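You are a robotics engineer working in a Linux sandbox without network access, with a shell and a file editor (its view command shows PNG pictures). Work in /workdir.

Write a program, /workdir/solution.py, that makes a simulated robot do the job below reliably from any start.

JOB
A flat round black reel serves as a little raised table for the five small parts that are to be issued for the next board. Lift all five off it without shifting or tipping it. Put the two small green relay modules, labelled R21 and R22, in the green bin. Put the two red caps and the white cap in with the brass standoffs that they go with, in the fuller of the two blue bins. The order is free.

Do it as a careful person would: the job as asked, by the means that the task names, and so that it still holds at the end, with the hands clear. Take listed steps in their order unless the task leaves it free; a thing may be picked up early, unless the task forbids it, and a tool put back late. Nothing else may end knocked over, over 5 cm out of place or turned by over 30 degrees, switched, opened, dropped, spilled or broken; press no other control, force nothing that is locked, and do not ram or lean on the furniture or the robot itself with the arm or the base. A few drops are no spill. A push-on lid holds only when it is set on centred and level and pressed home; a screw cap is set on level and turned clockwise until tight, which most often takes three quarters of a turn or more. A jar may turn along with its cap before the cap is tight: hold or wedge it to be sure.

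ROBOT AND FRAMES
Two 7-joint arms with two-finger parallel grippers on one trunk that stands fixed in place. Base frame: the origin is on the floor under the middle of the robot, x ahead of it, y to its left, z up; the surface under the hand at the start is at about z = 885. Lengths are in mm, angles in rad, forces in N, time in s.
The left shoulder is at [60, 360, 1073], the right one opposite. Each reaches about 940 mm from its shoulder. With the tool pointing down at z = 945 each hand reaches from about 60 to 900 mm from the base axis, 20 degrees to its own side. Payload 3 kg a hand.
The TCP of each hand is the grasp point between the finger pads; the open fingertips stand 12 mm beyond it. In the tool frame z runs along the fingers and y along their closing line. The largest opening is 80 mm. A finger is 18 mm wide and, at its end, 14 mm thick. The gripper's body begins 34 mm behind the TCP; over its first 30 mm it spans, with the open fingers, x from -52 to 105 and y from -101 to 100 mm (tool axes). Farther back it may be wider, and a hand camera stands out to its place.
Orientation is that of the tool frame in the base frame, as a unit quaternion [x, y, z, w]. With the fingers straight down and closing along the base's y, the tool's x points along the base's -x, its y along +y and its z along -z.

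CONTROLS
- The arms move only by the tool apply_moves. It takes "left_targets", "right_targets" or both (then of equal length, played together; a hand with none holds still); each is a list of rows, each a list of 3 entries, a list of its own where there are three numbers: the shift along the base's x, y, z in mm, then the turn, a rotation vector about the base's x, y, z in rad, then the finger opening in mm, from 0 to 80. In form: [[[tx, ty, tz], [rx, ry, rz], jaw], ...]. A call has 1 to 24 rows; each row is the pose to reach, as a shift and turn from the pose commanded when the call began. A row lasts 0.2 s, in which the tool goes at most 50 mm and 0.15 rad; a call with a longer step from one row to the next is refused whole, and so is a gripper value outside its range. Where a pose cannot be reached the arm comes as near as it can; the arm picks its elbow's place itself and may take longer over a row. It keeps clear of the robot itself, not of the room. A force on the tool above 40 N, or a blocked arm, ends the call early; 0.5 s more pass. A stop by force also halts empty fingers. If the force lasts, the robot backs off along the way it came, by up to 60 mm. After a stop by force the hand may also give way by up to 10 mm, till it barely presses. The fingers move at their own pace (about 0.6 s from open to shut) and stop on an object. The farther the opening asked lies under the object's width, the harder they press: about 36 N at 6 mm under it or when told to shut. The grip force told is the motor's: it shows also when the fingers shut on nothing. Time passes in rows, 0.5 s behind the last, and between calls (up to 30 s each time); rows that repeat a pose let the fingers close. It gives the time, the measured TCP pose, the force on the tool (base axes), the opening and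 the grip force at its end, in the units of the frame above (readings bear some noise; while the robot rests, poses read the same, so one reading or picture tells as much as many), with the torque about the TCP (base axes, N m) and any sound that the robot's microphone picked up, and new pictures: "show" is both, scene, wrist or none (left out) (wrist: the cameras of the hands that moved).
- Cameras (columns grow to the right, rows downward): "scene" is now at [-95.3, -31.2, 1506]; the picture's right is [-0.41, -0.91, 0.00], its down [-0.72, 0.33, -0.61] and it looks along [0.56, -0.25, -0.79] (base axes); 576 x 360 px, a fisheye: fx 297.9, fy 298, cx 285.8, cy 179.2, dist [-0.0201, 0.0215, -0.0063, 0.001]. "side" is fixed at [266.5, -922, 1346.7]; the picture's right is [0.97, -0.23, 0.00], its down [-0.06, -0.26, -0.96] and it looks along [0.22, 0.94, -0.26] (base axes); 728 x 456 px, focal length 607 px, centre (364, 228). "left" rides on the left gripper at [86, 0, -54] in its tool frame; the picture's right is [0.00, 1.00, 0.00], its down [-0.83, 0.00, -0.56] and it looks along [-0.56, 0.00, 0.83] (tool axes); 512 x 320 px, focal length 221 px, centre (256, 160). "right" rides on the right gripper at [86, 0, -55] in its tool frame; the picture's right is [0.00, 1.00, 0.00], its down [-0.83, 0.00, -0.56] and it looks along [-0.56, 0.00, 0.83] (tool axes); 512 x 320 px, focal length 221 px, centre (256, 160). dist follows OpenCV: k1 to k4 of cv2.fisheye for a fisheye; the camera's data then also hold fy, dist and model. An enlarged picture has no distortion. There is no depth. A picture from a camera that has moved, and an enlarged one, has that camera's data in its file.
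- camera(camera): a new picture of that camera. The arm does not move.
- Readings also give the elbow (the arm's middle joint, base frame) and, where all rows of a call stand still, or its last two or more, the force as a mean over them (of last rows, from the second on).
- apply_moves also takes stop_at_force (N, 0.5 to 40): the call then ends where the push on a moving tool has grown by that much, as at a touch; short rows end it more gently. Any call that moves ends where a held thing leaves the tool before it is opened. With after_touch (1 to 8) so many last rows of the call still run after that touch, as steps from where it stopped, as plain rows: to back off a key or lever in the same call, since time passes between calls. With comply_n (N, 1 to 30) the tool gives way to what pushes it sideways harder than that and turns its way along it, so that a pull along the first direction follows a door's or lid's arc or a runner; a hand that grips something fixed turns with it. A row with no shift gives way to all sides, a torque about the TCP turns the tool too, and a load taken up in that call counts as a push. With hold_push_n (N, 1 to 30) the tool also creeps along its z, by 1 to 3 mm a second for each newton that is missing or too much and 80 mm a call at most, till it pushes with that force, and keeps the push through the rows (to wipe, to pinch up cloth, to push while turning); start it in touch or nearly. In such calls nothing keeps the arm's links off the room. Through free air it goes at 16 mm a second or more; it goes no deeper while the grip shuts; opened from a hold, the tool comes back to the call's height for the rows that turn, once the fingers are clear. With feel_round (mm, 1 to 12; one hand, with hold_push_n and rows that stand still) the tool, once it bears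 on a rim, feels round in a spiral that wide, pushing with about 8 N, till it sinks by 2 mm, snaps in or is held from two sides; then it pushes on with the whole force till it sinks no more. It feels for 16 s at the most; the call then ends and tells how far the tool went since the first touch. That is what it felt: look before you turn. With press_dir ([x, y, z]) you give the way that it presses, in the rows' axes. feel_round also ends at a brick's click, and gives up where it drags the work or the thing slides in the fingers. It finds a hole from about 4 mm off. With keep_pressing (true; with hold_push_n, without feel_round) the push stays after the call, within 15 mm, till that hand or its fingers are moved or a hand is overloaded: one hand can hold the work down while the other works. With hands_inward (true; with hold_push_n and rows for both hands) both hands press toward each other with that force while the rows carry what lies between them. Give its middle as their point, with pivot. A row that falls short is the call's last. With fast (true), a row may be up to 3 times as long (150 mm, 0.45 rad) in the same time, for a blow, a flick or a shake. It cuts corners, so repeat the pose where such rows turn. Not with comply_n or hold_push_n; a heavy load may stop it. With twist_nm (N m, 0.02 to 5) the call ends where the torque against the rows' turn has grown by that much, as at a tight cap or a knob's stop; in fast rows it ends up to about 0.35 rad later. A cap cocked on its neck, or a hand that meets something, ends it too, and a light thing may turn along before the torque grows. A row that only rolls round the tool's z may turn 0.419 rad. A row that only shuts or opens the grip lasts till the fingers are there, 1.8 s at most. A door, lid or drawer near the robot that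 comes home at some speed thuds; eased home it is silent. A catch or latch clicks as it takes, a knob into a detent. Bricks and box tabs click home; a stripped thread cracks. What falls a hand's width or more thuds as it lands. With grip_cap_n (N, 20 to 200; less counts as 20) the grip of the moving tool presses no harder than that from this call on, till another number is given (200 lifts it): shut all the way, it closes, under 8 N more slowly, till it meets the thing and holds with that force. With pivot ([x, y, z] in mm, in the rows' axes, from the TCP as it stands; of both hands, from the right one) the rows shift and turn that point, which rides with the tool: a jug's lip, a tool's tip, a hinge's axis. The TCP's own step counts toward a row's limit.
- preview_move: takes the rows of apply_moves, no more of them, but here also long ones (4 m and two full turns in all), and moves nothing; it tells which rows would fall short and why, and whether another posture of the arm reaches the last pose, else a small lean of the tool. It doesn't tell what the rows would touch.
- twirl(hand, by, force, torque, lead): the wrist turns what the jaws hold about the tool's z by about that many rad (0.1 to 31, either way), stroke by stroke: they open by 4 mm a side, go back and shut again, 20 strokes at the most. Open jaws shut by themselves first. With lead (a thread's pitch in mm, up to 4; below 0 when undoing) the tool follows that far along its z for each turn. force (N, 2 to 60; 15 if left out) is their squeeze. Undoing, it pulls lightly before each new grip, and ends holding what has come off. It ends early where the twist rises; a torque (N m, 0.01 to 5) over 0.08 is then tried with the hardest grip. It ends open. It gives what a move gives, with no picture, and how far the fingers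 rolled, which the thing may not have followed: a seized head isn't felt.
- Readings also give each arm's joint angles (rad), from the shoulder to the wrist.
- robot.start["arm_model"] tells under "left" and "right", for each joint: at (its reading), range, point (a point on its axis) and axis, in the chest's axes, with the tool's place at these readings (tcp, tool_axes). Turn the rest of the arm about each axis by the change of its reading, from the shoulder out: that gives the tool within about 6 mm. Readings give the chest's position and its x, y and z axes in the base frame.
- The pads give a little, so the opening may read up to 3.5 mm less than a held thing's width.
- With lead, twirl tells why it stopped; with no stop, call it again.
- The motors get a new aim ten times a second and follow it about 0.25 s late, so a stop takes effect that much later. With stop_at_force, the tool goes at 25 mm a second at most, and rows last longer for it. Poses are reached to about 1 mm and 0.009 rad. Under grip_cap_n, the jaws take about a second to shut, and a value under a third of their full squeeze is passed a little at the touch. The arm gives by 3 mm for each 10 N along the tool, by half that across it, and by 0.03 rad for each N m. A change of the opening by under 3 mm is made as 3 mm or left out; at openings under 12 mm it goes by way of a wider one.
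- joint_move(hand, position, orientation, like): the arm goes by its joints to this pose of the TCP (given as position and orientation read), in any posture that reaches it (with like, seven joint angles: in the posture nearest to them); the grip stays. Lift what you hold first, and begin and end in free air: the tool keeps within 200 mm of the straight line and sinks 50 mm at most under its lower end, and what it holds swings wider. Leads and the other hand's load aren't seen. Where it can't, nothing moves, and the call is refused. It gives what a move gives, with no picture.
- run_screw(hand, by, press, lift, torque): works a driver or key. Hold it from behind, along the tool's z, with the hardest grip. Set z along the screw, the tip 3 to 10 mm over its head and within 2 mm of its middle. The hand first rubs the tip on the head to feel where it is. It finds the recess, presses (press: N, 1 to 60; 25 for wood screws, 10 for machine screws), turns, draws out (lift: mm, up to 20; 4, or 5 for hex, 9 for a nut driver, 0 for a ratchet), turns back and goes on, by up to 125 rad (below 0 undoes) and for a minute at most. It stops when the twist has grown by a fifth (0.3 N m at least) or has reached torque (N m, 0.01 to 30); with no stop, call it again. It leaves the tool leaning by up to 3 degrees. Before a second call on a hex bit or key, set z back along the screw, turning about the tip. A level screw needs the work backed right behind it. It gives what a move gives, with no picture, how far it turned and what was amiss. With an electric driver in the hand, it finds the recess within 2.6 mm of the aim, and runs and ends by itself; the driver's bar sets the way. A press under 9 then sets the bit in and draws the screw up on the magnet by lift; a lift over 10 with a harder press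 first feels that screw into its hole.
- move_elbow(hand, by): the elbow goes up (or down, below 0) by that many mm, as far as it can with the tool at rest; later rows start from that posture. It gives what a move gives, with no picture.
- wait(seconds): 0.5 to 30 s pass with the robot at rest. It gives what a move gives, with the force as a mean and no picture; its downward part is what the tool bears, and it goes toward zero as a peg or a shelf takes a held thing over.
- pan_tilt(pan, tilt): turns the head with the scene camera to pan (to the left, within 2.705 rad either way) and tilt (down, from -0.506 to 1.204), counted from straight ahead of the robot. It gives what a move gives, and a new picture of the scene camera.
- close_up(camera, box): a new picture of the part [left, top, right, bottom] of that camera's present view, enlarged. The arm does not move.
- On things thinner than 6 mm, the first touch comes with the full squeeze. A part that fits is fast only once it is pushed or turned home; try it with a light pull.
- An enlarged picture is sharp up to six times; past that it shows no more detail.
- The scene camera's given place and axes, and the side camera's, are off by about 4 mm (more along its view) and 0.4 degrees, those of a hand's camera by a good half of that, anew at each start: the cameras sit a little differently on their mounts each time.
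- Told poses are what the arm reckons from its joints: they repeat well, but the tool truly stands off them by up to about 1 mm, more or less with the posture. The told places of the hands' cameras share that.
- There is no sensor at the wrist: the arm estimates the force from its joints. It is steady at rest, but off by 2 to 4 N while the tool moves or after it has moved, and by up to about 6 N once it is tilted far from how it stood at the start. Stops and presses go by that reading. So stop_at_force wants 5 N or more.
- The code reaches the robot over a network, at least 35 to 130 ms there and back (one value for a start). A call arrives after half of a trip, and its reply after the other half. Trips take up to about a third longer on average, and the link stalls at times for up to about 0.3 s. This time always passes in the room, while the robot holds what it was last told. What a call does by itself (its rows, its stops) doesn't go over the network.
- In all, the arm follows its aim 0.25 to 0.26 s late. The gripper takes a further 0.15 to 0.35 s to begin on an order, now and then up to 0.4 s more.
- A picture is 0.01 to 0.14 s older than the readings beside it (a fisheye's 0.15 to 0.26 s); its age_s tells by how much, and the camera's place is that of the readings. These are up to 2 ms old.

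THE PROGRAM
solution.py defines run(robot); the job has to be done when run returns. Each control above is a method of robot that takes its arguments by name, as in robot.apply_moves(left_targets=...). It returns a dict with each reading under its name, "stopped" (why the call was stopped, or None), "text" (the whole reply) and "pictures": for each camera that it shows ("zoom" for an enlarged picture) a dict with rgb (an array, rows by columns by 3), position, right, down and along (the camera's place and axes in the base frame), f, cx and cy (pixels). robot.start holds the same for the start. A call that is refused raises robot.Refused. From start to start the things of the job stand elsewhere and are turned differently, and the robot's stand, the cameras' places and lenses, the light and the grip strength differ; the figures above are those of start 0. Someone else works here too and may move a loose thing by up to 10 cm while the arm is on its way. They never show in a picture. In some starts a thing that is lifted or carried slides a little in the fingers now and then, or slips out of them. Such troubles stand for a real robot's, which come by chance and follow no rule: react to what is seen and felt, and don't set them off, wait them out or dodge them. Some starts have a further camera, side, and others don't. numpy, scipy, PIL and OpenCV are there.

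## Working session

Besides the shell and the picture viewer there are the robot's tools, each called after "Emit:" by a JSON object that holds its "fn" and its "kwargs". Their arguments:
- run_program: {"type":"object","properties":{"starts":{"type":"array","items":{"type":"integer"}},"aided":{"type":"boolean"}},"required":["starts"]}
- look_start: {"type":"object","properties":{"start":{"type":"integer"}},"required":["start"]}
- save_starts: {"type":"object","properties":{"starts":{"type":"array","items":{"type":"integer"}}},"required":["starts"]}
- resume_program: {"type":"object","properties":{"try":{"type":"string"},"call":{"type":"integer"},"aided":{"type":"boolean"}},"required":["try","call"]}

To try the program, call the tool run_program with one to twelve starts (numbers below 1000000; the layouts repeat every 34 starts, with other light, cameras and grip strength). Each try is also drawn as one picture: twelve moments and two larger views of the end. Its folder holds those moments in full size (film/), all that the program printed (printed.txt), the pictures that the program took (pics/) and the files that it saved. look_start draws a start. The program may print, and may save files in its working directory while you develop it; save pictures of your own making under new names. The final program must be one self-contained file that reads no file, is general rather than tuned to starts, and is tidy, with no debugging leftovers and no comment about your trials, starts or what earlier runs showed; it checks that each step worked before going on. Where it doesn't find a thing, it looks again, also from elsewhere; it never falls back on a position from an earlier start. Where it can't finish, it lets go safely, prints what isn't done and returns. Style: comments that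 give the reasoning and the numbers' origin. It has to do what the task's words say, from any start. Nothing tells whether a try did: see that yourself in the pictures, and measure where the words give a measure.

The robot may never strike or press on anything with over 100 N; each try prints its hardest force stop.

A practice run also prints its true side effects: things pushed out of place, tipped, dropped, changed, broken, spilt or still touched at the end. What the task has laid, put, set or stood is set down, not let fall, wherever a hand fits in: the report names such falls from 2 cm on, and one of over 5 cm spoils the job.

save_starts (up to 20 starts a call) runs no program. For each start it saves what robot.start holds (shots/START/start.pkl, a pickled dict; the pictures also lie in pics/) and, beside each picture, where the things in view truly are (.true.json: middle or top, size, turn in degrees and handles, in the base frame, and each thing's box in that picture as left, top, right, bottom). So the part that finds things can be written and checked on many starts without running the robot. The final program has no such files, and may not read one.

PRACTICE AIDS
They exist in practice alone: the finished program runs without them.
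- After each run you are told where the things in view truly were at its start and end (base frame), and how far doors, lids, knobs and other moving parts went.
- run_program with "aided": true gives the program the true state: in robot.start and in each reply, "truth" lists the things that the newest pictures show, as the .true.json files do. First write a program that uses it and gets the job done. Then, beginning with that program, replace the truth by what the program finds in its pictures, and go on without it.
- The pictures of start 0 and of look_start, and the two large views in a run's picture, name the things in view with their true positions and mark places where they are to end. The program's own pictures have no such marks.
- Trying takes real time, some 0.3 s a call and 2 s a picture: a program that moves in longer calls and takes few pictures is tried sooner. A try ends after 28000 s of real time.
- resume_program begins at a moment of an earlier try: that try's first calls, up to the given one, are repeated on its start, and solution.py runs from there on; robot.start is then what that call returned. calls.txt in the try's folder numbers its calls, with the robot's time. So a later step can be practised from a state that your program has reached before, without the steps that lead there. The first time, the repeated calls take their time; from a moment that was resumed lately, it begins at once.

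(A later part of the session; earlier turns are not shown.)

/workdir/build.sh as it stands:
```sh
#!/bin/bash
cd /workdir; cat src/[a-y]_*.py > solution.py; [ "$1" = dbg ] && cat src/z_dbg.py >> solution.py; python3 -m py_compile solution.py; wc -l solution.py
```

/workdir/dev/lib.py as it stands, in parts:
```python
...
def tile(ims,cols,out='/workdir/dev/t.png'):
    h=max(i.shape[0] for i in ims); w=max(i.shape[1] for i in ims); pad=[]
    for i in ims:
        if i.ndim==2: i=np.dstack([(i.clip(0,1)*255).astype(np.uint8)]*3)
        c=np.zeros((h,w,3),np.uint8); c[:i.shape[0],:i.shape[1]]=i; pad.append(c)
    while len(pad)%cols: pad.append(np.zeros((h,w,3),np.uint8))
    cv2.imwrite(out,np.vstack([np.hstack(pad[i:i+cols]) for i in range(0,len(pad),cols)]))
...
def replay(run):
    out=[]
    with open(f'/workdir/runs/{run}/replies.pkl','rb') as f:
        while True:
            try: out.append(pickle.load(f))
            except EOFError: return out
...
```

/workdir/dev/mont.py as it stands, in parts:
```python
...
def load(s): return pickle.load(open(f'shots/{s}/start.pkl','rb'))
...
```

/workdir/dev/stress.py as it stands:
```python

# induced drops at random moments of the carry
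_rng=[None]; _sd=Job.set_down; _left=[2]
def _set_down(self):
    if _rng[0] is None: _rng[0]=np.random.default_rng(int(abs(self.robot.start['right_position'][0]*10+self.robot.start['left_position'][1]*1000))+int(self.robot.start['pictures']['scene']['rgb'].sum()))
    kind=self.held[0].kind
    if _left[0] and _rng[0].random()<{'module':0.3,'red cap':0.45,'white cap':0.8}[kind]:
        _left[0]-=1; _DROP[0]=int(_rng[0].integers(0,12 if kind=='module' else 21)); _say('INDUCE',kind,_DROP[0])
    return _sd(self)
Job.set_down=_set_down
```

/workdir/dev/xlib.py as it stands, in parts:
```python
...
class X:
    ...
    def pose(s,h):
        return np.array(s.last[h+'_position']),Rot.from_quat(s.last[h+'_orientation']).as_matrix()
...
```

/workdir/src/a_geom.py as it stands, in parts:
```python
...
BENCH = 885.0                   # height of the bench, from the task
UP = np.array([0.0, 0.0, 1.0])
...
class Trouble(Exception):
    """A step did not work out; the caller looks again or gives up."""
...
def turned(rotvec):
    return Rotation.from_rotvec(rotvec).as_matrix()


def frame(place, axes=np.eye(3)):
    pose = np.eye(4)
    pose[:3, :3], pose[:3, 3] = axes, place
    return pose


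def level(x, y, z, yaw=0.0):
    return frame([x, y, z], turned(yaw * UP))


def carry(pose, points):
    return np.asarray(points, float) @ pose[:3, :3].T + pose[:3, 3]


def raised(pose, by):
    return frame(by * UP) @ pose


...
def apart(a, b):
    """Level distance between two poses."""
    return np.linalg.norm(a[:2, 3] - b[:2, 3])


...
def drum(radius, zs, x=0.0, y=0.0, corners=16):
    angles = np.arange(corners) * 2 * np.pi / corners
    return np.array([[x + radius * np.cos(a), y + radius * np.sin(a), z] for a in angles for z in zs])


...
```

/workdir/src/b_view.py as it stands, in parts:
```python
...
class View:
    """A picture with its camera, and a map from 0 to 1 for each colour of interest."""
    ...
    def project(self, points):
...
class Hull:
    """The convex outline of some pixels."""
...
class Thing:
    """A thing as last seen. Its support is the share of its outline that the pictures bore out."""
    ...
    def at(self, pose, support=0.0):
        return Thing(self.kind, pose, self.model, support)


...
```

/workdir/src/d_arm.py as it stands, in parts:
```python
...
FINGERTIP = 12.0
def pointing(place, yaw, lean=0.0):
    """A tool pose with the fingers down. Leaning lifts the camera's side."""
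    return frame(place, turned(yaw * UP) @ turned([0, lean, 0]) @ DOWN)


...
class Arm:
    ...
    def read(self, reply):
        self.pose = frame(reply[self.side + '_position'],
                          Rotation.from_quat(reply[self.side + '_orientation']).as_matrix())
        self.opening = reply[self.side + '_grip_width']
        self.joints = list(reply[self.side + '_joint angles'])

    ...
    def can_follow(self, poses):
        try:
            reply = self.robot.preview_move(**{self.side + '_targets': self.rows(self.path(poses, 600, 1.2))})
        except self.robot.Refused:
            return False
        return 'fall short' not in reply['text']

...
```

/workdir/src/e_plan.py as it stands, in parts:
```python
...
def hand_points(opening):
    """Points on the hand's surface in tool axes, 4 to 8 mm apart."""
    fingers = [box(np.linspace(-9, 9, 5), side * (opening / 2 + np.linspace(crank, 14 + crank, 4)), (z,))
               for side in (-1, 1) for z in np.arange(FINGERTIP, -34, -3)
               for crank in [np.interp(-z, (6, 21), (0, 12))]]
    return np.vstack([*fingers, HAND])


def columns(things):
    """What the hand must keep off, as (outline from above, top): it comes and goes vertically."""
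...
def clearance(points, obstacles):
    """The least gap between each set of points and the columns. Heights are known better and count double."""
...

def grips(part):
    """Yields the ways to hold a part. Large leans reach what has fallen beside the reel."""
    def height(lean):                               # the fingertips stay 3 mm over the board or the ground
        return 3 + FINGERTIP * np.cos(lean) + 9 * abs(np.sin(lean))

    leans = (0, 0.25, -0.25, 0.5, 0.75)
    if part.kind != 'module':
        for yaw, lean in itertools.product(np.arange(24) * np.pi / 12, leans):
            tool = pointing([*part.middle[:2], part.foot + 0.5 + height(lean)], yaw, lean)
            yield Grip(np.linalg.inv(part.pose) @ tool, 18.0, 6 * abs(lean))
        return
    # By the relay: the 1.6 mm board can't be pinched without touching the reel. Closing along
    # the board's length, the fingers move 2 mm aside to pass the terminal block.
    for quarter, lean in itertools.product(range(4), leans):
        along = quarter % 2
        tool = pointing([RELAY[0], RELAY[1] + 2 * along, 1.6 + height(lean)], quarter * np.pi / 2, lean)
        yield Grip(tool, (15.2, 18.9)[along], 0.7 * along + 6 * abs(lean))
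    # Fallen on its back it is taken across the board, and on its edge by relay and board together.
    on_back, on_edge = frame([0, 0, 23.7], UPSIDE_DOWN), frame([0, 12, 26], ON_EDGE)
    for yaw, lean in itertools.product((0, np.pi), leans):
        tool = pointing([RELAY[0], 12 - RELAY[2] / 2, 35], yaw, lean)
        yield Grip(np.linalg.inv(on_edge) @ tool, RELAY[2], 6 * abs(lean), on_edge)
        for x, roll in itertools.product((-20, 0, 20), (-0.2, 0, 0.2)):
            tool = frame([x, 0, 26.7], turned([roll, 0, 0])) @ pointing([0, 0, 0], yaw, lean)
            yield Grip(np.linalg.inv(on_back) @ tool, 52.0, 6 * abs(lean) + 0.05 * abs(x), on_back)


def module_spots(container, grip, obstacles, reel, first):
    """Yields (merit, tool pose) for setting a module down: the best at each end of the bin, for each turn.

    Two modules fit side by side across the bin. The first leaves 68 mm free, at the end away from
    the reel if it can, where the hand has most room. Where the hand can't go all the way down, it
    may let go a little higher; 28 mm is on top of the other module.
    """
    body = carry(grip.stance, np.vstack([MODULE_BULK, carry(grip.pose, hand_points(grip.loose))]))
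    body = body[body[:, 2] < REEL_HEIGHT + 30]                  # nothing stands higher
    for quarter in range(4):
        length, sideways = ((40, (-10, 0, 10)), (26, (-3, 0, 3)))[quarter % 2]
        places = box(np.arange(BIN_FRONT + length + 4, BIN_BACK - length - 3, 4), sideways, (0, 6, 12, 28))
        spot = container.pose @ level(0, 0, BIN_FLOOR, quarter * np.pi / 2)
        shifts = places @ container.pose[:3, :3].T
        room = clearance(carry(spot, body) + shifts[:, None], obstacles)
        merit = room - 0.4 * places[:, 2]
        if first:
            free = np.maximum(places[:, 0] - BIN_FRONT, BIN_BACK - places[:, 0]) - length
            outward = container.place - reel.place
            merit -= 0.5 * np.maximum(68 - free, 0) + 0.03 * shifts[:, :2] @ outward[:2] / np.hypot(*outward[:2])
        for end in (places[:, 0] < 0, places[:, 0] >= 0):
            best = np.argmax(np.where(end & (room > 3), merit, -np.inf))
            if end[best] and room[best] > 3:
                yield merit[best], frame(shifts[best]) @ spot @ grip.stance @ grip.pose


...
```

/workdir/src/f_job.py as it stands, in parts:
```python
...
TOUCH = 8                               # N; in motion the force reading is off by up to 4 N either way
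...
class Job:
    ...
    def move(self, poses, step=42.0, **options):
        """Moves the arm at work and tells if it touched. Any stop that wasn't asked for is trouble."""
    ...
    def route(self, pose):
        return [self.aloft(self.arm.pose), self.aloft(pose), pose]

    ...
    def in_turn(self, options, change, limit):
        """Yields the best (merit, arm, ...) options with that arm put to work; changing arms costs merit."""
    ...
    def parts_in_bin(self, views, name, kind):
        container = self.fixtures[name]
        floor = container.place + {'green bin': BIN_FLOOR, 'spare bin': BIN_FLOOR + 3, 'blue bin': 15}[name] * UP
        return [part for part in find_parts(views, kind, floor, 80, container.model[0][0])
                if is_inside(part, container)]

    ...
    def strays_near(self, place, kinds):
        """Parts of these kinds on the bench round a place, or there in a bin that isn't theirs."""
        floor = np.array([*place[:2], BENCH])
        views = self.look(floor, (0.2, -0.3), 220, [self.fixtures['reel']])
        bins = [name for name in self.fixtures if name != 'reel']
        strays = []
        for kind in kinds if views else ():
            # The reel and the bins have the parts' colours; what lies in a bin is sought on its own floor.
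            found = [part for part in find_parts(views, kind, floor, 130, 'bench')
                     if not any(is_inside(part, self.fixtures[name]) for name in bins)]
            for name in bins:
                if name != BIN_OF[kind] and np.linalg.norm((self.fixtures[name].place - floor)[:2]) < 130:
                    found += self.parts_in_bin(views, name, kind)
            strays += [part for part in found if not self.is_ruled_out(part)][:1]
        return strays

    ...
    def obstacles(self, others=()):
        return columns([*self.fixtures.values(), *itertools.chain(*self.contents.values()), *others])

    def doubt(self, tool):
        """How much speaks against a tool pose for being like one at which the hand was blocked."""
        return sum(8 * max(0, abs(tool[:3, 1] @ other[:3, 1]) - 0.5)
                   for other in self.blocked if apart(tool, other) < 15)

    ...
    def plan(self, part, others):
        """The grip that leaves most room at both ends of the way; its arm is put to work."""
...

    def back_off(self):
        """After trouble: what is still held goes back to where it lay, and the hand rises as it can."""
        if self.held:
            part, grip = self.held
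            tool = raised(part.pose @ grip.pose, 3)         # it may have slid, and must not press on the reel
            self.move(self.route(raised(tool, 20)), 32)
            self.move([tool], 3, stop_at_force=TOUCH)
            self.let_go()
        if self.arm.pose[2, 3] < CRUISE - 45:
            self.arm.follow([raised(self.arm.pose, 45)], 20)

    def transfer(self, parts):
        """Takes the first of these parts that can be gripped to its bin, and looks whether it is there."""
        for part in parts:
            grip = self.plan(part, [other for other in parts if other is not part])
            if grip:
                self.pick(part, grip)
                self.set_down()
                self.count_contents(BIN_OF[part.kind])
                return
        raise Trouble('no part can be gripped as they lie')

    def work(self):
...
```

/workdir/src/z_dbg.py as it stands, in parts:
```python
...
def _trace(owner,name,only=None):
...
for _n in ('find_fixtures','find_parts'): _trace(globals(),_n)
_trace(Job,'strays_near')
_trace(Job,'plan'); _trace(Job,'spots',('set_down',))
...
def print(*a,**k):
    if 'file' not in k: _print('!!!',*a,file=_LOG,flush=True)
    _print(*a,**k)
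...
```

```bash
cd /workdir && echo "natural slips:"; for d in runs/0{14,15,16,17,18,22,23,27,30}_*; do [ -f $d/log.txt ] && grep -H "held thing left" $d/log.txt | grep -v induced | cut -c6-75; done; ls -d runs/0{14,15,16,17,18,22,23,27,30}_* | wc -l; for s in 18 20 25; do echo == $s; grep -n "INDUCE\|strays_near\|plan \|!!!\|left the tool" runs/031_start$s/log.txt | grep -v "strays_near \[\] -> \[\]" | cut -c1-200 | head -24; done
```

```text
natural slips:
014_start21/log.txt:#30 54s r [347, -77, 1040] w=0.0 stopped in row 4 
015_start22/log.txt:#60 77s r [460, -110, 1001] w=0.0 stopped in row 4
017_start22/log.txt:#62 114s r [452, 77, 1063] w=0.0 stopped in row 9 
017_start6/log.txt:#33 60s r [459, -161, 1001] w=0.0 stopped in row 4 
018_start25/log.txt:#38 74s l [368, 119, 961] w=0.0 stopped in row 15 
022_start32/log.txt:#75 154s l [458, 0, 1062] w=0.0 stopped in row 4 (
023_start106/log.txt:#50 88s r [284, 196, 1133] w=0.0 stopped in row 8
030_start211/log.txt:#72 134s r [354, -76, 1070] w=0.0 stopped in row 
030_start213/log.txt:#44 80s r [374, 246, 929] w=0.0 stopped in row 11
68
== 18
35:    plan [] -> <grip w15.2 [14.0, 3.1, 16.6] c0.0 y180> (22.0s)
73:    plan [] -> <grip w15.2 [14.0, 3.1, 16.6] c0.0 y180> (23.2s)
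78:!!! Trying again: the module is not where it was.
89:    plan [] -> <grip w15.2 [14.0, 3.1, 16.6] c0.0 y180> (33.2s)
99:INDUCE module 10
103:!!! Trying again: the module slipped out of the fingers.
203:    plan [] -> <grip w18.0 [-0.0, 0.0, 15.5] c0.0 y-178> (5.9s)
250:    plan [] -> <grip w18.0 [-0.0, -0.0, 17.4] c1.5 y-160> (8.5s)
298:    plan [] -> <grip w18.0 [-0.0, -0.0, 17.4] c1.5 y-172> (9.1s)
309:INDUCE white cap 4
313:!!! Trying again: the white cap slipped out of the fingers.
401:    strays_near [] -> [<white cap [663.3, -49.4, 928.0] y0 t0 s0.00>] 
403:    plan [] -> None (18.9s)
404:!!! Trying again: no part can be gripped as they lie.
448:    strays_near [] -> [<white cap [380.2, 125.2, 916.2] y176 t84 s0.59>] 
450:    plan [] -> None (15.0s)
451:!!! Trying again: no part can be gripped as they lie.
594:!!! Not done: 1 of 2 module(s) seen in the green bin.
595:!!! Not done: 0 of 1 white cap(s) seen in the blue bin.
== 20
35:    plan [] -> <grip w15.2 [14.0, 3.1, 16.6] c0.0 y180> (27.9s)
45:INDUCE module 8
49:!!! Trying again: the module slipped out of the fingers.
104:    strays_near [] -> [<module [242.5, -64.6, 892.9] y-106 t160 s0.84>] 
106:    plan [] -> None 
108:    plan [] -> <grip w15.2 [14.0, 3.1, 16.6] c0.0 y180> (19.2s)
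118:INDUCE module 3
122:!!! Trying again: the module slipped out of the fingers.
161:    strays_near [] -> [<module [440.5, 76.0, 893.5] y63 t159 s0.88>] 
163:    plan [] -> <grip w52.0 [0.0, 0.0, -3.0] c0.0 y0> (23.9s)
213:    plan [] -> <grip w18.0 [-0.1, 7.8, 9.0] c1.5 y170> (8.7s)
262:    plan [] -> <grip w18.0 [-0.0, -0.0, 17.4] c1.5 y-164> (8.8s)
400:    strays_near [] -> [<module [242.8, -64.9, 892.0] y-106 t160 s0.92>] 
402:    plan [] -> None 
403:!!! Trying again: no part can be gripped as they lie.
458:    strays_near [] -> [<module [243.0, -64.9, 893.2] y-106 t160 s0.86>] 
460:    plan [] -> None 
461:!!! Trying again: no part can be gripped as they lie.
508:    strays_near [] -> [<module [242.5, -64.9, 892.5] y-106 t160 s0.85>] 
510:    plan [] -> None (3.0s)
511:!!! Trying again: no part can be gripped as they lie.
558:    strays_near [] -> [<module [242.5, -65.0, 892.8] y-107 t160 s0.84>] 
560:    plan [] -> None 
561:!!! Trying again: no part can be gripped as they lie.
== 25
37:    plan [] -> <grip w15.2 [14.0, 3.1, 16.6] c0.0 y0> (23.7s)
76:    plan [] -> <grip w15.2 [14.0, 3.1, 18.5] c1.5 y0> (30.4s)
92:#79 133s l [304, 116, 918] w=0.0 stopped in row 16 (left hand): the held thing left the tool; the commanded pose is now the measured one ('mod', 301, 130, 900, -88, 0)
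93:!!! Trying again: the module slipped out of the fingers.
123:    plan [] -> <grip w18.0 [0.0, 0.0, 15.5] c0.0 y147> (4.7s)
133:INDUCE red cap 4
137:!!! Trying again: the red cap slipped out of the fingers.
240:    plan [] -> <grip w18.0 [-0.0, -0.0, 15.5] c0.0 y159> (6.3s)
250:INDUCE red cap 11
254:!!! Trying again: the red cap slipped out of the fingers.
320:    strays_near [] -> [<red cap [461.7, -48.3, 890.9] y175 t81 s0.94>] 
322:    plan [] -> None (3.4s)
324:    plan [] -> <grip w18.0 [-0.0, 0.0, 15.5] c0.0 y154> (6.0s)
412:    strays_near [] -> [<red cap [461.8, -48.5, 891.6] y177 t80 s0.94>] 
414:    plan [] -> None (3.4s)
415:!!! Trying again: no part can be gripped as they lie.
482:    strays_near [] -> [<red cap [462.1, -50.4, 892.6] y19 t27 s0.97>] 
484:    plan [] -> None 
485:!!! Trying again: no part can be gripped as they lie.
591:!!! Not done: 0 of 2 red cap(s) seen in the blue bin.
```

```bash
cd /workdir && grep -c slipped runs/0{14,15,16,17,18,22,23,27,30}_*/log.txt 2>/dev/null | grep -v ":0"; cat dev/lib.py | head -60; head -c 1500 dev/drops.py; python3 - <<'E'
import pickle
d=pickle.load(open('/workdir/dev/drops.pkl','rb')); print(type(d),len(d))
E
```

```text
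runs/014_start21/log.txt:1
runs/015_start16/log.txt:5
runs/015_start21/log.txt:6
runs/015_start22/log.txt:6
runs/015_start3/log.txt:2
runs/015_start7/log.txt:6
runs/017_start22/log.txt:1
runs/017_start6/log.txt:1
runs/022_start32/log.txt:1
runs/023_start106/log.txt:1
runs/030_start211/log.txt:1
runs/030_start213/log.txt:1
import glob,sys,pickle,json
src=''.join(open(f).read() for f in sorted(glob.glob('/workdir/src/[a-y]_*.py')))
exec(compile(src,'sol','exec'),globals())
np.set_printoptions(precision=2,suppress=True,linewidth=170)
def draw(view,things,scale=1,cols=None):
    im=cv2.resize(view.picture['rgb'][...,::-1],None,fx=scale,fy=scale,interpolation=cv2.INTER_CUBIC)
    for t in things:
        for c,s,n in outline(view,t.model,t.pose):
            for u,v in (view.project(s)+.5)*scale-.5: cv2.circle(im,(int(round(u)),int(round(v))),1,(255,0,255),-1)
    return im
def tile(ims,cols,out='/workdir/dev/t.png'):
    h=max(i.shape[0] for i in ims); w=max(i.shape[1] for i in ims); pad=[]
    for i in ims:
        if i.ndim==2: i=np.dstack([(i.clip(0,1)*255).astype(np.uint8)]*3)
        c=np.zeros((h,w,3),np.uint8); c[:i.shape[0],:i.shape[1]]=i; pad.append(c)
    while len(pad)%cols: pad.append(np.zeros((h,w,3),np.uint8))
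    cv2.imwrite(out,np.vstack([np.hstack(pad[i:i+cols]) for i in range(0,len(pad),cols)]))
def toolof(r,h): return frame(r[h+'_position'],Rotation.from_quat(r[h+'_orientation']).as_matrix())
NAMES={'relay module':'module','red dust cap':'red cap','white dust cap':'white cap','green pass bin':'green bin','main standoff bin':'blue bin','spare standoff bin':'blue bin','component reel':'reel'}
def truths(truth):
    out=[]
    for t in truth:
        k=NAMES.get(t['name'])
        if k is None: continue
        if 'top' in t: out.append(Thing(k,level(t['top'][0],t['top'][1],t['top'][2]-3,np.radians(t['yaw']))))
        elif t['name'] not in ('green pass bin','main standoff bin'): out.append(Thing(k,level(t['centre'][0],t['centre'][1],t['foot_top_z'][k=='reel'],np.radians(t['yaw']))))
    return out
def mkview(pic,pose,opening,shift):
    return View(pic,pose[:3,:3]@shift,[carry(pose,s) for s in finger_solids(opening)])
def err(t,g): return np.r_[t.place-g.place,np.degrees((heading(t.pose)-heading(g.pose)+np.pi)%(2*np.pi)-np.pi),t.support]
DATA=sorted(glob.glob('/workdir/runs/01[12]_*/data.pkl'))
def replay(run):
    out=[]
    with open(f'/workdir/runs/{run}/replies.pkl','rb') as f:
        while True:
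            try: out.append(pickle.load(f))
            except EOFError: return out
def views_of(run):
    """call number -> View, calibrated as the program does"""
    calls=replay(run)
    class R:
        start=calls[0][2]
        def camera(s,camera): return s.reply
    r=R(); arms={h:Arm(r,h) for h in ('left','right')}; V={}
    for n,(name,kw,rep) in enumerate(calls):
        if rep is None: continue
        if name=='apply_moves':
            for a in arms.values(): a.read(rep)
        if name=='camera':
            r.reply=rep
            V[n]=arms[kw['camera']].view() if kw['camera'] in arms else View(rep['pictures'][kw['camera']])
            V[n].truth=rep.get('truth',[])
            if kw['camera'] in arms: V[n].tool=arms[kw['camera']].pose
    return V
exec(open('/workdir/dev/lib.py').read())
import os,re
def drop_cases():
    if os.path.exists('/workdir/dev/drops.pkl'): raw=pickle.load(open('/workdir/dev/drops.pkl','rb'))
    else:
        raw=[]
        for run in sorted(os.path.basename(p) for p in glob.glob('/workdir/runs/015_*')):
            V=views_of(run); ks=sorted(V); last=max(k for k in ks if not hasattr(V[k],'tool')); hv=[k for k in ks if k>last]
            L=[re.match(r'LOOK (.*) \[(.*)\] (\S+) (\S+)',l).groups() for l in open(f'/workdir/runs/{run}/log.txt') if l.startswith('LOOK')]
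            pack=lambda v:(v.picture,v.eye-np.array(v.picture['position']),v.covers)
            for i,(n,c,y,t) in enumerate(L):
                raw.append((run[4:],NAMES[n],np.array(eval(c)),float(y),float(t),[pack(V[k]) for k in hv[2*i:2*i+2]],[pack(V[k]) for k in (ks[0],last)]))
        pickle.dump(raw,open('/workdir/dev/drops.pkl','wb'))
    return raw
<class 'list'> 25
```

```bash
cd /workdir && cat > dev/n1.py <<'E'
exec(open('/workdir/dev/lib.py').read())
raw=pickle.load(open('/workdir/dev/drops.pkl','rb'))
reels={}
for r in raw:
    if r[0] not in reels:
        t=[t for t in replay('015_'+r[0])[0][2]['truth'] if t['name']=='component reel']; reels[r[0]]=np.array(t[0]['centre'])
    if r[1]=='module': print(r[0],r[1],r[2],'dist',round(np.linalg.norm((r[2]-reels[r[0]])[:2])),'tilt',r[4])
reel=Thing('reel',level(370,-100,965)); rng=np.random.default_rng(0)
def roomy(part):
    ground=(Hull(drum(300,(0,),*part.middle[:2],corners=4)[:,:2]),part.foot); obs=[*columns([reel]),ground]
    for grip in grips(part):
        tool=part.pose@grip.pose
        if tool[2,2]<-0.65:
            hand=np.vstack([hand_points(grip.wide)-back*UP for back in (0,16,32)])
            if clearance(carry(tool,hand),obs)>2: return True
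    return False
for name,base in (('flat',np.eye(4)),('back',frame([0,0,19.9],turned([0,0,0])@turned([np.radians(160),0,0]))),('cap',np.eye(4))):
    out=[]
    for d in (90,105,120,135,150,165,180,195):
        ok=[]
        for yaw in np.arange(0,6.28,0.35):
            p=Thing('red cap' if name=='cap' else 'module',level(370,-100+d,885,yaw)@base); p=p.at(raised(p.pose,885-p.foot)); ok.append(roomy(p))
            if name=='cap': break
        out.append(f'{d}:{np.mean(ok):.2f}')
    print(name,*out)
E
python3 dev/n1.py
```

```text
start16 module [358.  26. 909.] dist 127 tilt 98.0
start16 module [392.  90. 900.] dist 191 tilt 0.0
start21 module [282.  98. 900.] dist 153 tilt 0.0
start21 module [294.  89. 916.] dist 141 tilt 21.0
start22 module [550.  92. 893.] dist 193 tilt 161.0
start22 module [482.  50. 897.] dist 118 tilt 0.0
start3 module [355.  -3. 977.] dist 59 tilt 0.0
start3 module [323. -50. 985.] dist 3 tilt 21.0
start7 module [333. 101. 897.] dist 152 tilt 0.0
start7 module [393.  85. 893.] dist 153 tilt 161.0
flat 90:0.00 105:0.11 120:0.61 135:0.94 150:1.00 165:1.00 180:1.00 195:1.00
back 90:0.06 105:0.44 120:0.61 135:0.78 150:0.83 165:0.83 180:0.94 195:0.94
cap 90:0.00 105:0.00 120:1.00 135:1.00 150:1.00 165:1.00 180:1.00 195:1.00
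```

```bash
cd /workdir && cat > dev/n2.py <<'E'
exec(open('/workdir/dev/lib.py').read())
ims=[]
for run,reel in (('031_start20',(370,-150)),('031_start18',(320,-100))):
    R=replay(run); r=[x for x in R if x[0]=='camera' and x[1]['camera']=='scene'][0][2]
    v=View(r['pictures']['scene']); im=cv2.resize(v.picture['rgb'][...,::-1],None,fx=1.6,fy=1.6)
    for dx in (-150,-200,-250):
        for y in range(-400,401,100):
            u,w=(v.project([reel[0]+dx,y,885])+.5)*1.6; cv2.circle(im,(int(u),int(w)),2,(255,0,255),-1)
    ims.append(im[250:,150:770])
tile(ims,2)
E
python3 dev/n2.py; grep -n "^#1[01][0-9]\|^#9[0-9]" runs/031_start20/log.txt | head -30 | cut -c1-130
```

```text
113:#90 154s r [408, -117, 981] w=27.3 
114:#91 camera
116:#92 156s r [408, -116, 981] w=14.6  ('mod', 404, -104, 977, -91, 0)
117:#93 157s r [410, -117, 1001] w=14.6  ('mod', 405, -105, 997, -90, 1)
119:#94 elbow [409.6, -117.1, 1001.0] [0.688, -0.269, -0.082, 2.559, -0.024, 0.857, -0.949]
123:#97 elbow [398.2, -75.8, 1070.1] [0.763, -0.314, -0.061, 2.41, -0.021, 1.049, -1.201]
124:#99 166s r [346, -85, 1074] w=80.1 
125:#100 camera
126:#101 168s r [366, -136, 1092] w=80.1 
127:#102 camera
130:#103 elbow [365.7, -136.2, 1092.5] [0.775, -0.534, -0.11, 2.534, -0.113, 1.159, -1.189]
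131:#105 171s r [382, -185, 1089] w=80.1 
132:#106 camera
133:#107 174s r [334, -50, 1040] w=80.1 
134:#108 camera
135:#109 elbow [333.9, -49.7, 1039.9] [0.808, 0.012, 0.328, 2.196, -0.586, 1.648, -0.6]
136:#111 180s r [333, -126, 1080] w=80.1 
137:#112 182s r [334, -142, 1089] w=80.1 
138:#113 camera
139:#114 186s r [473, -176, 1039] w=80.1 
140:#115 camera
145:#116 elbow [472.9, -176.1, 1039.4] [0.497, 0.255, -0.288, 1.868, 0.424, 1.871, 0.372]
146:#118 191s r [486, -98, 1040] w=80.1 
147:#119 camera
```

View /workdir/dev/t.png

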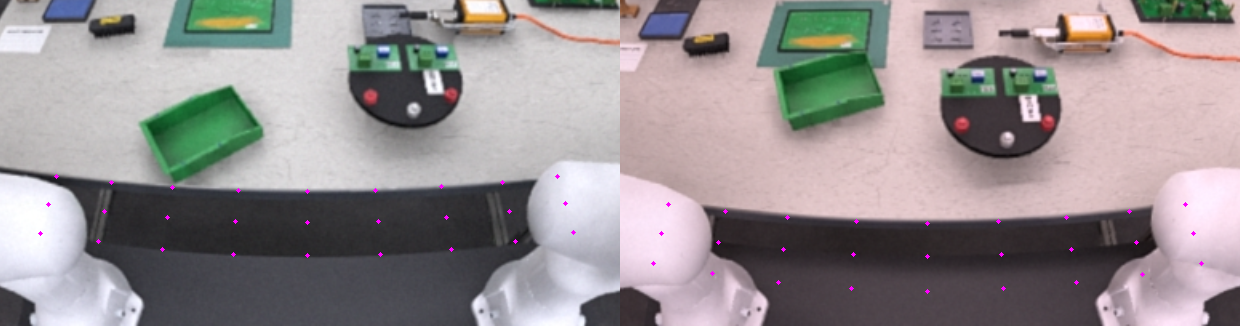

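```bash
cd /workdir && python3 - <<'E'
def edit(p,pairs):
    s=open(p).read()
    for a,b in pairs:
        assert s.count(a)==1,(a,s.count(a)); s=s.replace(a,b)
    open(p,'w').write(s)
edit('src/e_plan.py',[
('''def grips(part):
    """Yields the ways to hold a part. Large leans reach what has fallen beside the reel."""
    def height(lean):                               # the fingertips stay 3 mm over the board or the ground
        return 3 + FINGERTIP * np.cos(lean) + 9 * abs(np.sin(lean))

    leans = (0, 0.25, -0.25, 0.5, 0.75)
''','''def lowest_tcp(lean):
    """The height of the TCP at which the fingertips stay 3 mm over a floor."""
    return 3 + FINGERTIP * np.cos(lean) + 9 * abs(np.sin(lean))


def grips(part):
    """Yields the ways to hold a part. Large leans reach what has fallen beside the reel."""
    leans = (0, 0.25, -0.25, 0.5, 0.75)
'''),
('part.foot + 0.5 + height(lean)]','part.foot + 0.5 + lowest_tcp(lean)]'),
('1.6 + height(lean)], quarter','1.6 + lowest_tcp(lean)], quarter'),
('''def module_spots(''','''def shoves(module, fixtures, obstacles):
    """Yields (merit, start, end) for the shut fingers to push a fallen module about 55 mm into the open.

    They aim at its relay or its terminal block. It goes away from all that is near it, but stays
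    50 mm off the bench's front edge, which lies 150 mm before the reel's middle.
    """
    hand, itself, steps = hand_points(0), columns([module]), np.arange(-80, 51, 10)[:, None]
    near = [thing.pose for thing in fixtures.values() if apart(thing.pose, module.pose) < 220]
    for way in drum(1, (0,), corners=12):
        goal = frame(55 * way) @ module.pose
        gain = min((apart(goal, pose) - apart(module.pose, pose) for pose in near), default=55)
        if gain < 5 or way[0] < -0.1 and goal[0, 3] < fixtures['reel'].place[0] - 100:
            continue
        for solid, yaw, lean in itertools.product(module.solids[2::3], np.arange(12) * np.pi / 6, (0, 0.4, 0.75)):
            aim = pointing([*solid.mean(0)[:2], BENCH + 1.5 + lowest_tcp(lean)], yaw, lean)
            swept = carry(aim, hand) + (steps * way)[:, None]
            start = np.argmax(clearance(swept, itself) < 3) - 1             # the last step short of it
            if 0 <= start < 8 and clearance(swept[start:start + 7], obstacles).min() > 2:
                yield 0.1 * gain - 3 * lean, *(frame(step * way) @ aim for step in steps[[start, start + 6]])


def module_spots('''),
])
edit('src/f_job.py',[
('''                    found += self.parts_in_bin(views, name, kind)
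''','''                    found += [part for part in self.parts_in_bin(views, name, kind) if part.support > 0.65]
'''),
('''    def back_off(self):''','''    def shove(self, module):
        """Pushes a module on the bench out of a place where it can't be gripped; tells if it did."""
        options = [(merit - 4 * strain - self.doubt(start), arm, start, end)
                   for merit, start, end in shoves(module, self.fixtures, self.obstacles()) for arm in self.arms
                   for strain in [max(arm.strain(start), arm.strain(end))] if strain < 1.2]
        for _, arm, start, end in self.in_turn(options, 1.5, 12):
            if arm.can_follow([*self.route(start), end]):
                arm.jaw = 0.0
                self.slips.append(module.middle)
                self.move(self.route(raised(start, 45)))
                if self.move([start, end], 5, stop_at_force=TOUCH):
                    self.blocked.append(start)
                return True
        return False

    def back_off(self):'''),
('''                return
        raise Trouble('no part can be gripped as they lie')''','''                return
        if not any(self.shove(part) for part in parts if part.kind == 'module' and part.foot < BENCH + 8):
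            raise Trouble('no part can be gripped as they lie')'''),
])
edit('src/z_dbg.py',[("_trace(Job,'strays_near')","_trace(Job,'strays_near'); _trace(Job,'shove')")])
E
cat dev/preset2.py; cat > dev/n3.py <<'E'
exec(open('/workdir/dev/lib.py').read())
import time
reel=Thing('reel',level(370,-100,965))
for name,base in (('flat',np.eye(4)),('back',frame([0,0,19.9],turned([np.radians(160),0,0])))):
    out=[]
    for d in (75,90,105,120,135,165):
        ok=[]; t=time.time()
        for yaw in np.arange(0,6.28,0.8):
            p=Thing('module',level(370,-100+d,885,yaw)@base); p=p.at(raised(p.pose,885-p.foot)); ok.append(len(list(shoves(p,{'reel':reel},columns([reel]))))>0)
        out.append(f'{d}:{np.mean(ok):.2f}')
    print(name,*out,(time.time()-t)/8)
E
python3 dev/n3.py
```

```text
def _work(self):
    from_run={305:((371.2,-99,964.6),(305.4,128.3,18)),376:((371.5,-50.6,964.8),(375,125.8,-129))}
    reel,g=from_run[305 if self.arm.pose[0,3]<340 else 376]
    self.fixtures={'reel':Thing('reel',level(*reel)),'green bin':Thing('green bin',level(g[0],g[1],885,np.radians(g[2])))}
    part=Thing('module',level(406,reel[1]+47,965,-np.pi/2))
    gs=[x for x in grips(part) if x.width==15.2 and abs(heading(x.pose@frame([0,0,0],DOWN)))>3]
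    grip=max(gs,key=lambda x:(self.arm.pose@np.linalg.inv(x.pose))[2,2])
    self.held=part,grip; self.arm.jaw=0.0; self.lifted['module']=1
    self.set_down(); self.count_contents('green bin')
Job.work=_work
Job.park=lambda self:None
flat 75:0.00 90:0.12 105:0.75 120:1.00 135:1.00 165:1.00 0.591408371925354
back 75:0.00 90:0.12 105:0.62 120:1.00 135:1.00 165:1.00 0.9509814083576202
```

```bash
cd /workdir && ./build.sh dbg && sed -n 43,52p runs/031_start20/log.txt | cut -c1-160; sed -n 40,50p runs/031_start20/calls.txt
```

```text
1328 solution.py
#37 64s r [409, -210, 981] w=14.6  ('mod', 404, -197, 977, -90, 0)
#38 66s r [408, -209, 1001] w=14.6  ('mod', 404, -196, 997, -89, 0)
INDUCE module 8
#39 elbow [408.1, -209.1, 1001.0] [0.182, -0.431, 0.232, 2.698, 0.129, 0.869, -1.265]
    spots [module] -> [[7.58 right [338.0, 140.0, 905.0]] [7.47 right [316.0, 123.0, 905.0]]] 
DROP at row 8 of 22
!!! Trying again: the module slipped out of the fingers.
#42 elbow [378.7, -61.9, 1070.2] [0.469, -0.349, 0.267, 2.433, 0.105, 1.04, -1.82]
#44 76s r [316, -108, 1074] w=79.3 
#45 camera
40 67.3 s preview_move
41 70.1 s apply_moves
42 71.8 s apply_moves
43 72.8 s move_elbow
44 72.8 s preview_move
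45 75.6 s apply_moves
46 75.7 s camera
47 77.7 s apply_moves
48 77.8 s camera
49 79.9 s move_elbow
50 80.0 s preview_move
```

Emit:
{"fn": "resume_program", "kwargs": {"try": "031_start20", "call": 45, "aided": true}}

```text
start 20: the program ran to its end; ended at 1298 s after 862 calls; force stops 0; side effects: none; picture: runs/032_start20/film.png
truly, at the start (base frame, mm): relay module middle [405.0, -103.0, 977.0], turned -90.0 degrees; green pass bin top [306.0, 161.0, 888.0], turned 125.0 degrees; relay module middle [405.0, -197.0, 977.0], turned -90.0 degrees; red dust cap middle [325.0, -90.0, 974.0], turned -90.0 degrees; main standoff bin top [861.0, -164.0, 916.0], turned -90.0 degrees; white dust cap middle [300.0, -150.0, 974.0], turned -90.0 degrees; red dust cap middle [325.0, -210.0, 974.0], turned -90.0 degrees; component reel middle [370.0, -150.0, 958.0], turned -90.0 degrees; front left spare board standoff middle [634.0, -553.0, 917.0], turned to 0.0 degrees (shut 0.0, open 1440.0); amber standoff driver middle [573.0, -320.0, 913.0], turned -180.0 degrees; freshly soldered board middle [590.0, 150.0, 890.0], turned -90.0 degrees; second row left spare board standoff middle [684.0, -548.0, 914.0], turned to 1440.0 degrees (shut 0.0, open 1440.0); left edge near spare board standoff middle [726.0, -492.0, 914.0], turned to 1440.0 degrees (shut 0.0, open 1440.0); second row middle spare board standoff middle [661.0, -636.0, 914.0], turned to 1440.0 degrees (shut 0.0, open 1440.0); third row left spare board standoff middle [734.0, -550.0, 914.0], turned to 1440.0 degrees (shut 0.0, open 1440.0); bowl controller plug middle [886.0, 340.0, 1100.0], turned -90.0 degrees
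truly, at the end (base frame, mm): relay module middle [329.0, 129.0, 900.0], turned 34.0 degrees; green pass bin top [306.0, 161.0, 888.0], turned 125.0 degrees; relay module middle [291.0, 183.0, 896.0], turned -143.0 degrees; red dust cap middle [223.0, -178.0, 894.0], turned -141.0 degrees; main standoff bin top [861.0, -164.0, 916.0], turned -90.0 degrees; white dust cap middle [865.0, -122.0, 931.0], turned -88.0 degrees; red dust cap middle [884.0, -100.0, 925.0], turned 159.0 degrees; component reel middle [370.0, -150.0, 958.0], turned -90.0 degrees; route card middle [520.0, 600.0, 886.0], turned -90.0 degrees; orange driver cord middle [557.0, -789.0, 892.0]; front right spare board standoff middle [631.0, -707.0, 917.0], turned to 0.0 degrees (shut 0.0, open 1440.0)
truly, parts that move: front left spare board standoff turns from 0 (shut) to 1440 (open) degrees: 0 at the start, 0 to 0 on the way, 0 at the end; second row left spare board standoff turns from 0 (shut) to 1440 (open) degrees: 1440 at the start, 1440 to 1440 on the way, 1440 at the end; left edge near spare board standoff turns from 0 (shut) to 1440 (open) degrees: 1440 at the start, 1440 to 1440 on the way, 1440 at the end; second row middle spare board standoff turns from 0 (shut) to 1440 (open) degrees: 1440 at the start, 1440 to 1440 on the way, 1440 at the end; third row left spare board standoff turns from 0 (shut) to 1440 (open) degrees: 1440 at the start, 1440 to 1440 on the way, 1440 at the end; left edge far spare board standoff turns from 0 (shut) to 1440 (open) degrees: 1440 at the start, 1440 to 1440 on the way, 1440 at the end; front right spare board standoff turns from 0 (shut) to 1440 (open) degrees: 0 at the start, 0 to 0 on the way, 0 at the end; hexagon socket turns from 0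 (shut) to 360 (open) degrees: 0 at the start, 0 to 0 on the way, 0 at the end
Trying again: no part can be gripped as they lie.
Trying again: no part can be gripped as they lie.
Trying again: no part can be gripped as they lie.
Trying again: no part can be gripped as they lie.
Trying again: no part can be gripped as they lie.
Trying again: no part can be gripped as they lie.
Trying again: no part can be gripped as they lie.
Trying again: no part can be gripped as they lie.
Trying again: no part can be gripped as they lie.
Not done: 1 of 2 red cap(s) seen in the blue bin.
```

```bash
cd /workdir && grep -n "strays_near \[\] -> \[<\|plan \|!!!\|shove\|stopped" runs/032_start20/log.txt | cut -c1-170 | head -24; grep -B8 "shove" runs/032_start20/log.txt | cut -c1-150 | head -24;  grep -A3 "strays_near \[\] -> \[<red" runs/032_start20/log.txt | head -0; awk '/strays_near \[\] -> \[<red/{f=1} f&&n++<14' runs/032_start20/log.txt | cut -c1-250
```

```text
48:    plan [] -> <grip w15.2 [14.0, 3.1, 16.6] c0.0 y180> (50.0s)
104:    plan [] -> <grip w18.0 [-0.0, -0.0, 17.4] c1.5 y-169> (14.7s)
121:#109 270s r [875, -129, 948] w=16.9 stopped in row 13 (right hand): the force on the tool changed by as much as was asked; the commanded pose now  ('red', 880, -127, 
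153:    plan [] -> <grip w18.0 [-0.0, -0.0, 17.4] c1.5 y-162> (14.0s)
170:#150 329s r [851, -128, 946] w=16.9 stopped in row 13 (right hand): the force on the tool changed by as much as was asked; the commanded pose now  ('wht', 858, -126, 
291:    strays_near [] -> [<module [242.8, -64.7, 892.9] y-106 t160 s0.91>] 
293:    plan [] -> None (4.8s)
300:    shove [] -> True 
331:    strays_near [] -> [<module [244.8, -21.3, 892.0] y-105 t160 s0.95> <red cap [222.6, -178.3, 894.0] y-140 t97 s0.86>] 
335:    plan [] -> <grip w52.0 [-20.0, 0.0, -3.0] c1.0 y-180> (49.7s)
434:    strays_near [] -> [<red cap [221.8, -177.2, 894.6] y-139 t88 s0.90>] 
436:    plan [] -> None (5.4s)
437:!!! Trying again: no part can be gripped as they lie.
509:    strays_near [] -> [<red cap [222.0, -177.2, 893.9] y-139 t88 s0.96>] 
511:    plan [] -> None (9.0s)
512:!!! Trying again: no part can be gripped as they lie.
586:    strays_near [] -> [<red cap [221.7, -177.3, 894.7] y-141 t89 s0.96>] 
588:    plan [] -> None (9.0s)
589:!!! Trying again: no part can be gripped as they lie.
663:    strays_near [] -> [<red cap [221.9, -177.4, 894.9] y-139 t91 s0.94>] 
665:    plan [] -> None (6.9s)
666:!!! Trying again: no part can be gripped as they lie.
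740:    strays_near [] -> [<red cap [221.9, -177.4, 894.7] y-141 t89 s0.96>] 
742:    plan [] -> None (8.4s)
#237 elbow [283.4, -15.8, 1040.0] [0.976, -0.394, 0.051, 2.576, -0.096, 0.935, -1.742]
    plan [] -> None (4.8s)
#238 elbow [283.4, -15.8, 1040.0] [0.976, -0.394, 0.051, 2.576, -0.096, 0.935, -1.742]
#240 518s r [330, -547, 1217] w=80.1 
#241 520s r [341, -648, 1249] w=80.1 
#243 526s l [273, 148, 1117] w=0.0 
#244 530s l [236, -137, 949] w=0.0 
#245 535s l [235, -77, 905] w=0.0  ('mod', 244, -22, 893, -105, 161)
    shove [] -> True 
    strays_near [] -> [<red cap [221.8, -177.2, 894.6] y-139 t88 s0.90>] 
#360 elbow [220.4, -137.1, 1039.7] [0.754, -0.85, 0.22, 2.854, 0.11, 1.204, -0.724]
    plan [] -> None (5.4s)
!!! Trying again: no part can be gripped as they lie.
#361 elbow [220.4, -137.1, 1039.6] [0.754, -0.85, 0.22, 2.854, 0.11, 1.204, -0.724]
#363 696s r [370, -81, 1074] w=80.1 
#364 camera
#365 698s r [370, -135, 1093] w=80.1 
#366 camera
    fit [] -> <reel [370.0, -149.3, 964.2] y-2 t0 s1.00> 
    find_parts [module] -> [] 
    find_parts [red cap] -> [] 
#367 elbow [369.9, -134.7, 1093.2] [0.541, -0.508, 0.098, 2.512, 0.002, 1.169, -0.956]
#369 701s r [370, -186, 1088] w=80.1 
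```

```bash
cd /workdir && python3 - <<'E'
def edit(p,pairs):
    s=open(p).read()
    for a,b in pairs:
        assert s.count(a)==1,(a,s.count(a)); s=s.replace(a,b)
    open(p,'w').write(s)
edit('src/f_job.py',[
('''    def shove(self, module):
        """Pushes a module on the bench out of a place where it can't be gripped; tells if it did."""
        options = [(merit - 4 * strain - self.doubt(start), arm, start, end)
                   for merit, start, end in shoves(module, self.fixtures, self.obstacles()) for arm in self.arms
''','''    def shove(self, module, others):
        """Pushes a module on the bench out of a place where it can't be gripped; tells if it did."""
        ways = shoves(module, self.fixtures, self.obstacles(others))
        options = [(merit - 4 * strain - self.doubt(start), arm, start, end)
                   for merit, start, end in ways for arm in self.arms
'''),
('''        for part in parts:
            grip = self.plan(part, [other for other in parts if other is not part])
''','''        choices = [(part, [other for other in parts if other is not part]) for part in parts]
        for part, others in choices:
            grip = self.plan(part, others)
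'''),
('''        if not any(self.shove(part) for part in parts if part.kind == 'module' and part.foot < BENCH + 8):
''','''        if not any(self.shove(part, others) for part, others in choices
                   if part.kind == 'module' and part.foot < BENCH + 8):
'''),
])
edit('src/e_plan.py',[
('''        for solid, yaw, lean in itertools.product(module.solids[2::3], np.arange(12) * np.pi / 6, (0, 0.4, 0.75)):
''','''        for solid, yaw, lean in itertools.product((relay, block), np.arange(12) * np.pi / 6, (0, 0.4, 0.75)):
'''),
('''    near = [thing.pose for thing in fixtures.values()''','''    _, _, relay, _, _, block = module.solids
    near = [thing.pose for thing in fixtures.values()'''),
])
s=open('dev/stress.py').read()
s=s.replace("{'module':0.3,'red cap':0.45,'white cap':0.8}","{'module':1 if not self.slips and _n[0]%2==0 else 0,'red cap':0,'white cap':0}").replace("_left=[2]","_left=[2]; _n=[0]").replace("integers(0,12 if","integers(2,10 if").replace("    return _sd(self)","    _n[0]+=1\n    return _sd(self)")
open('dev/stress2.py','w').write(s)
E
./build.sh dbg; cat dev/stress2.py >> solution.py; python3 -c "import solution"
```

```text
1332 solution.py
```

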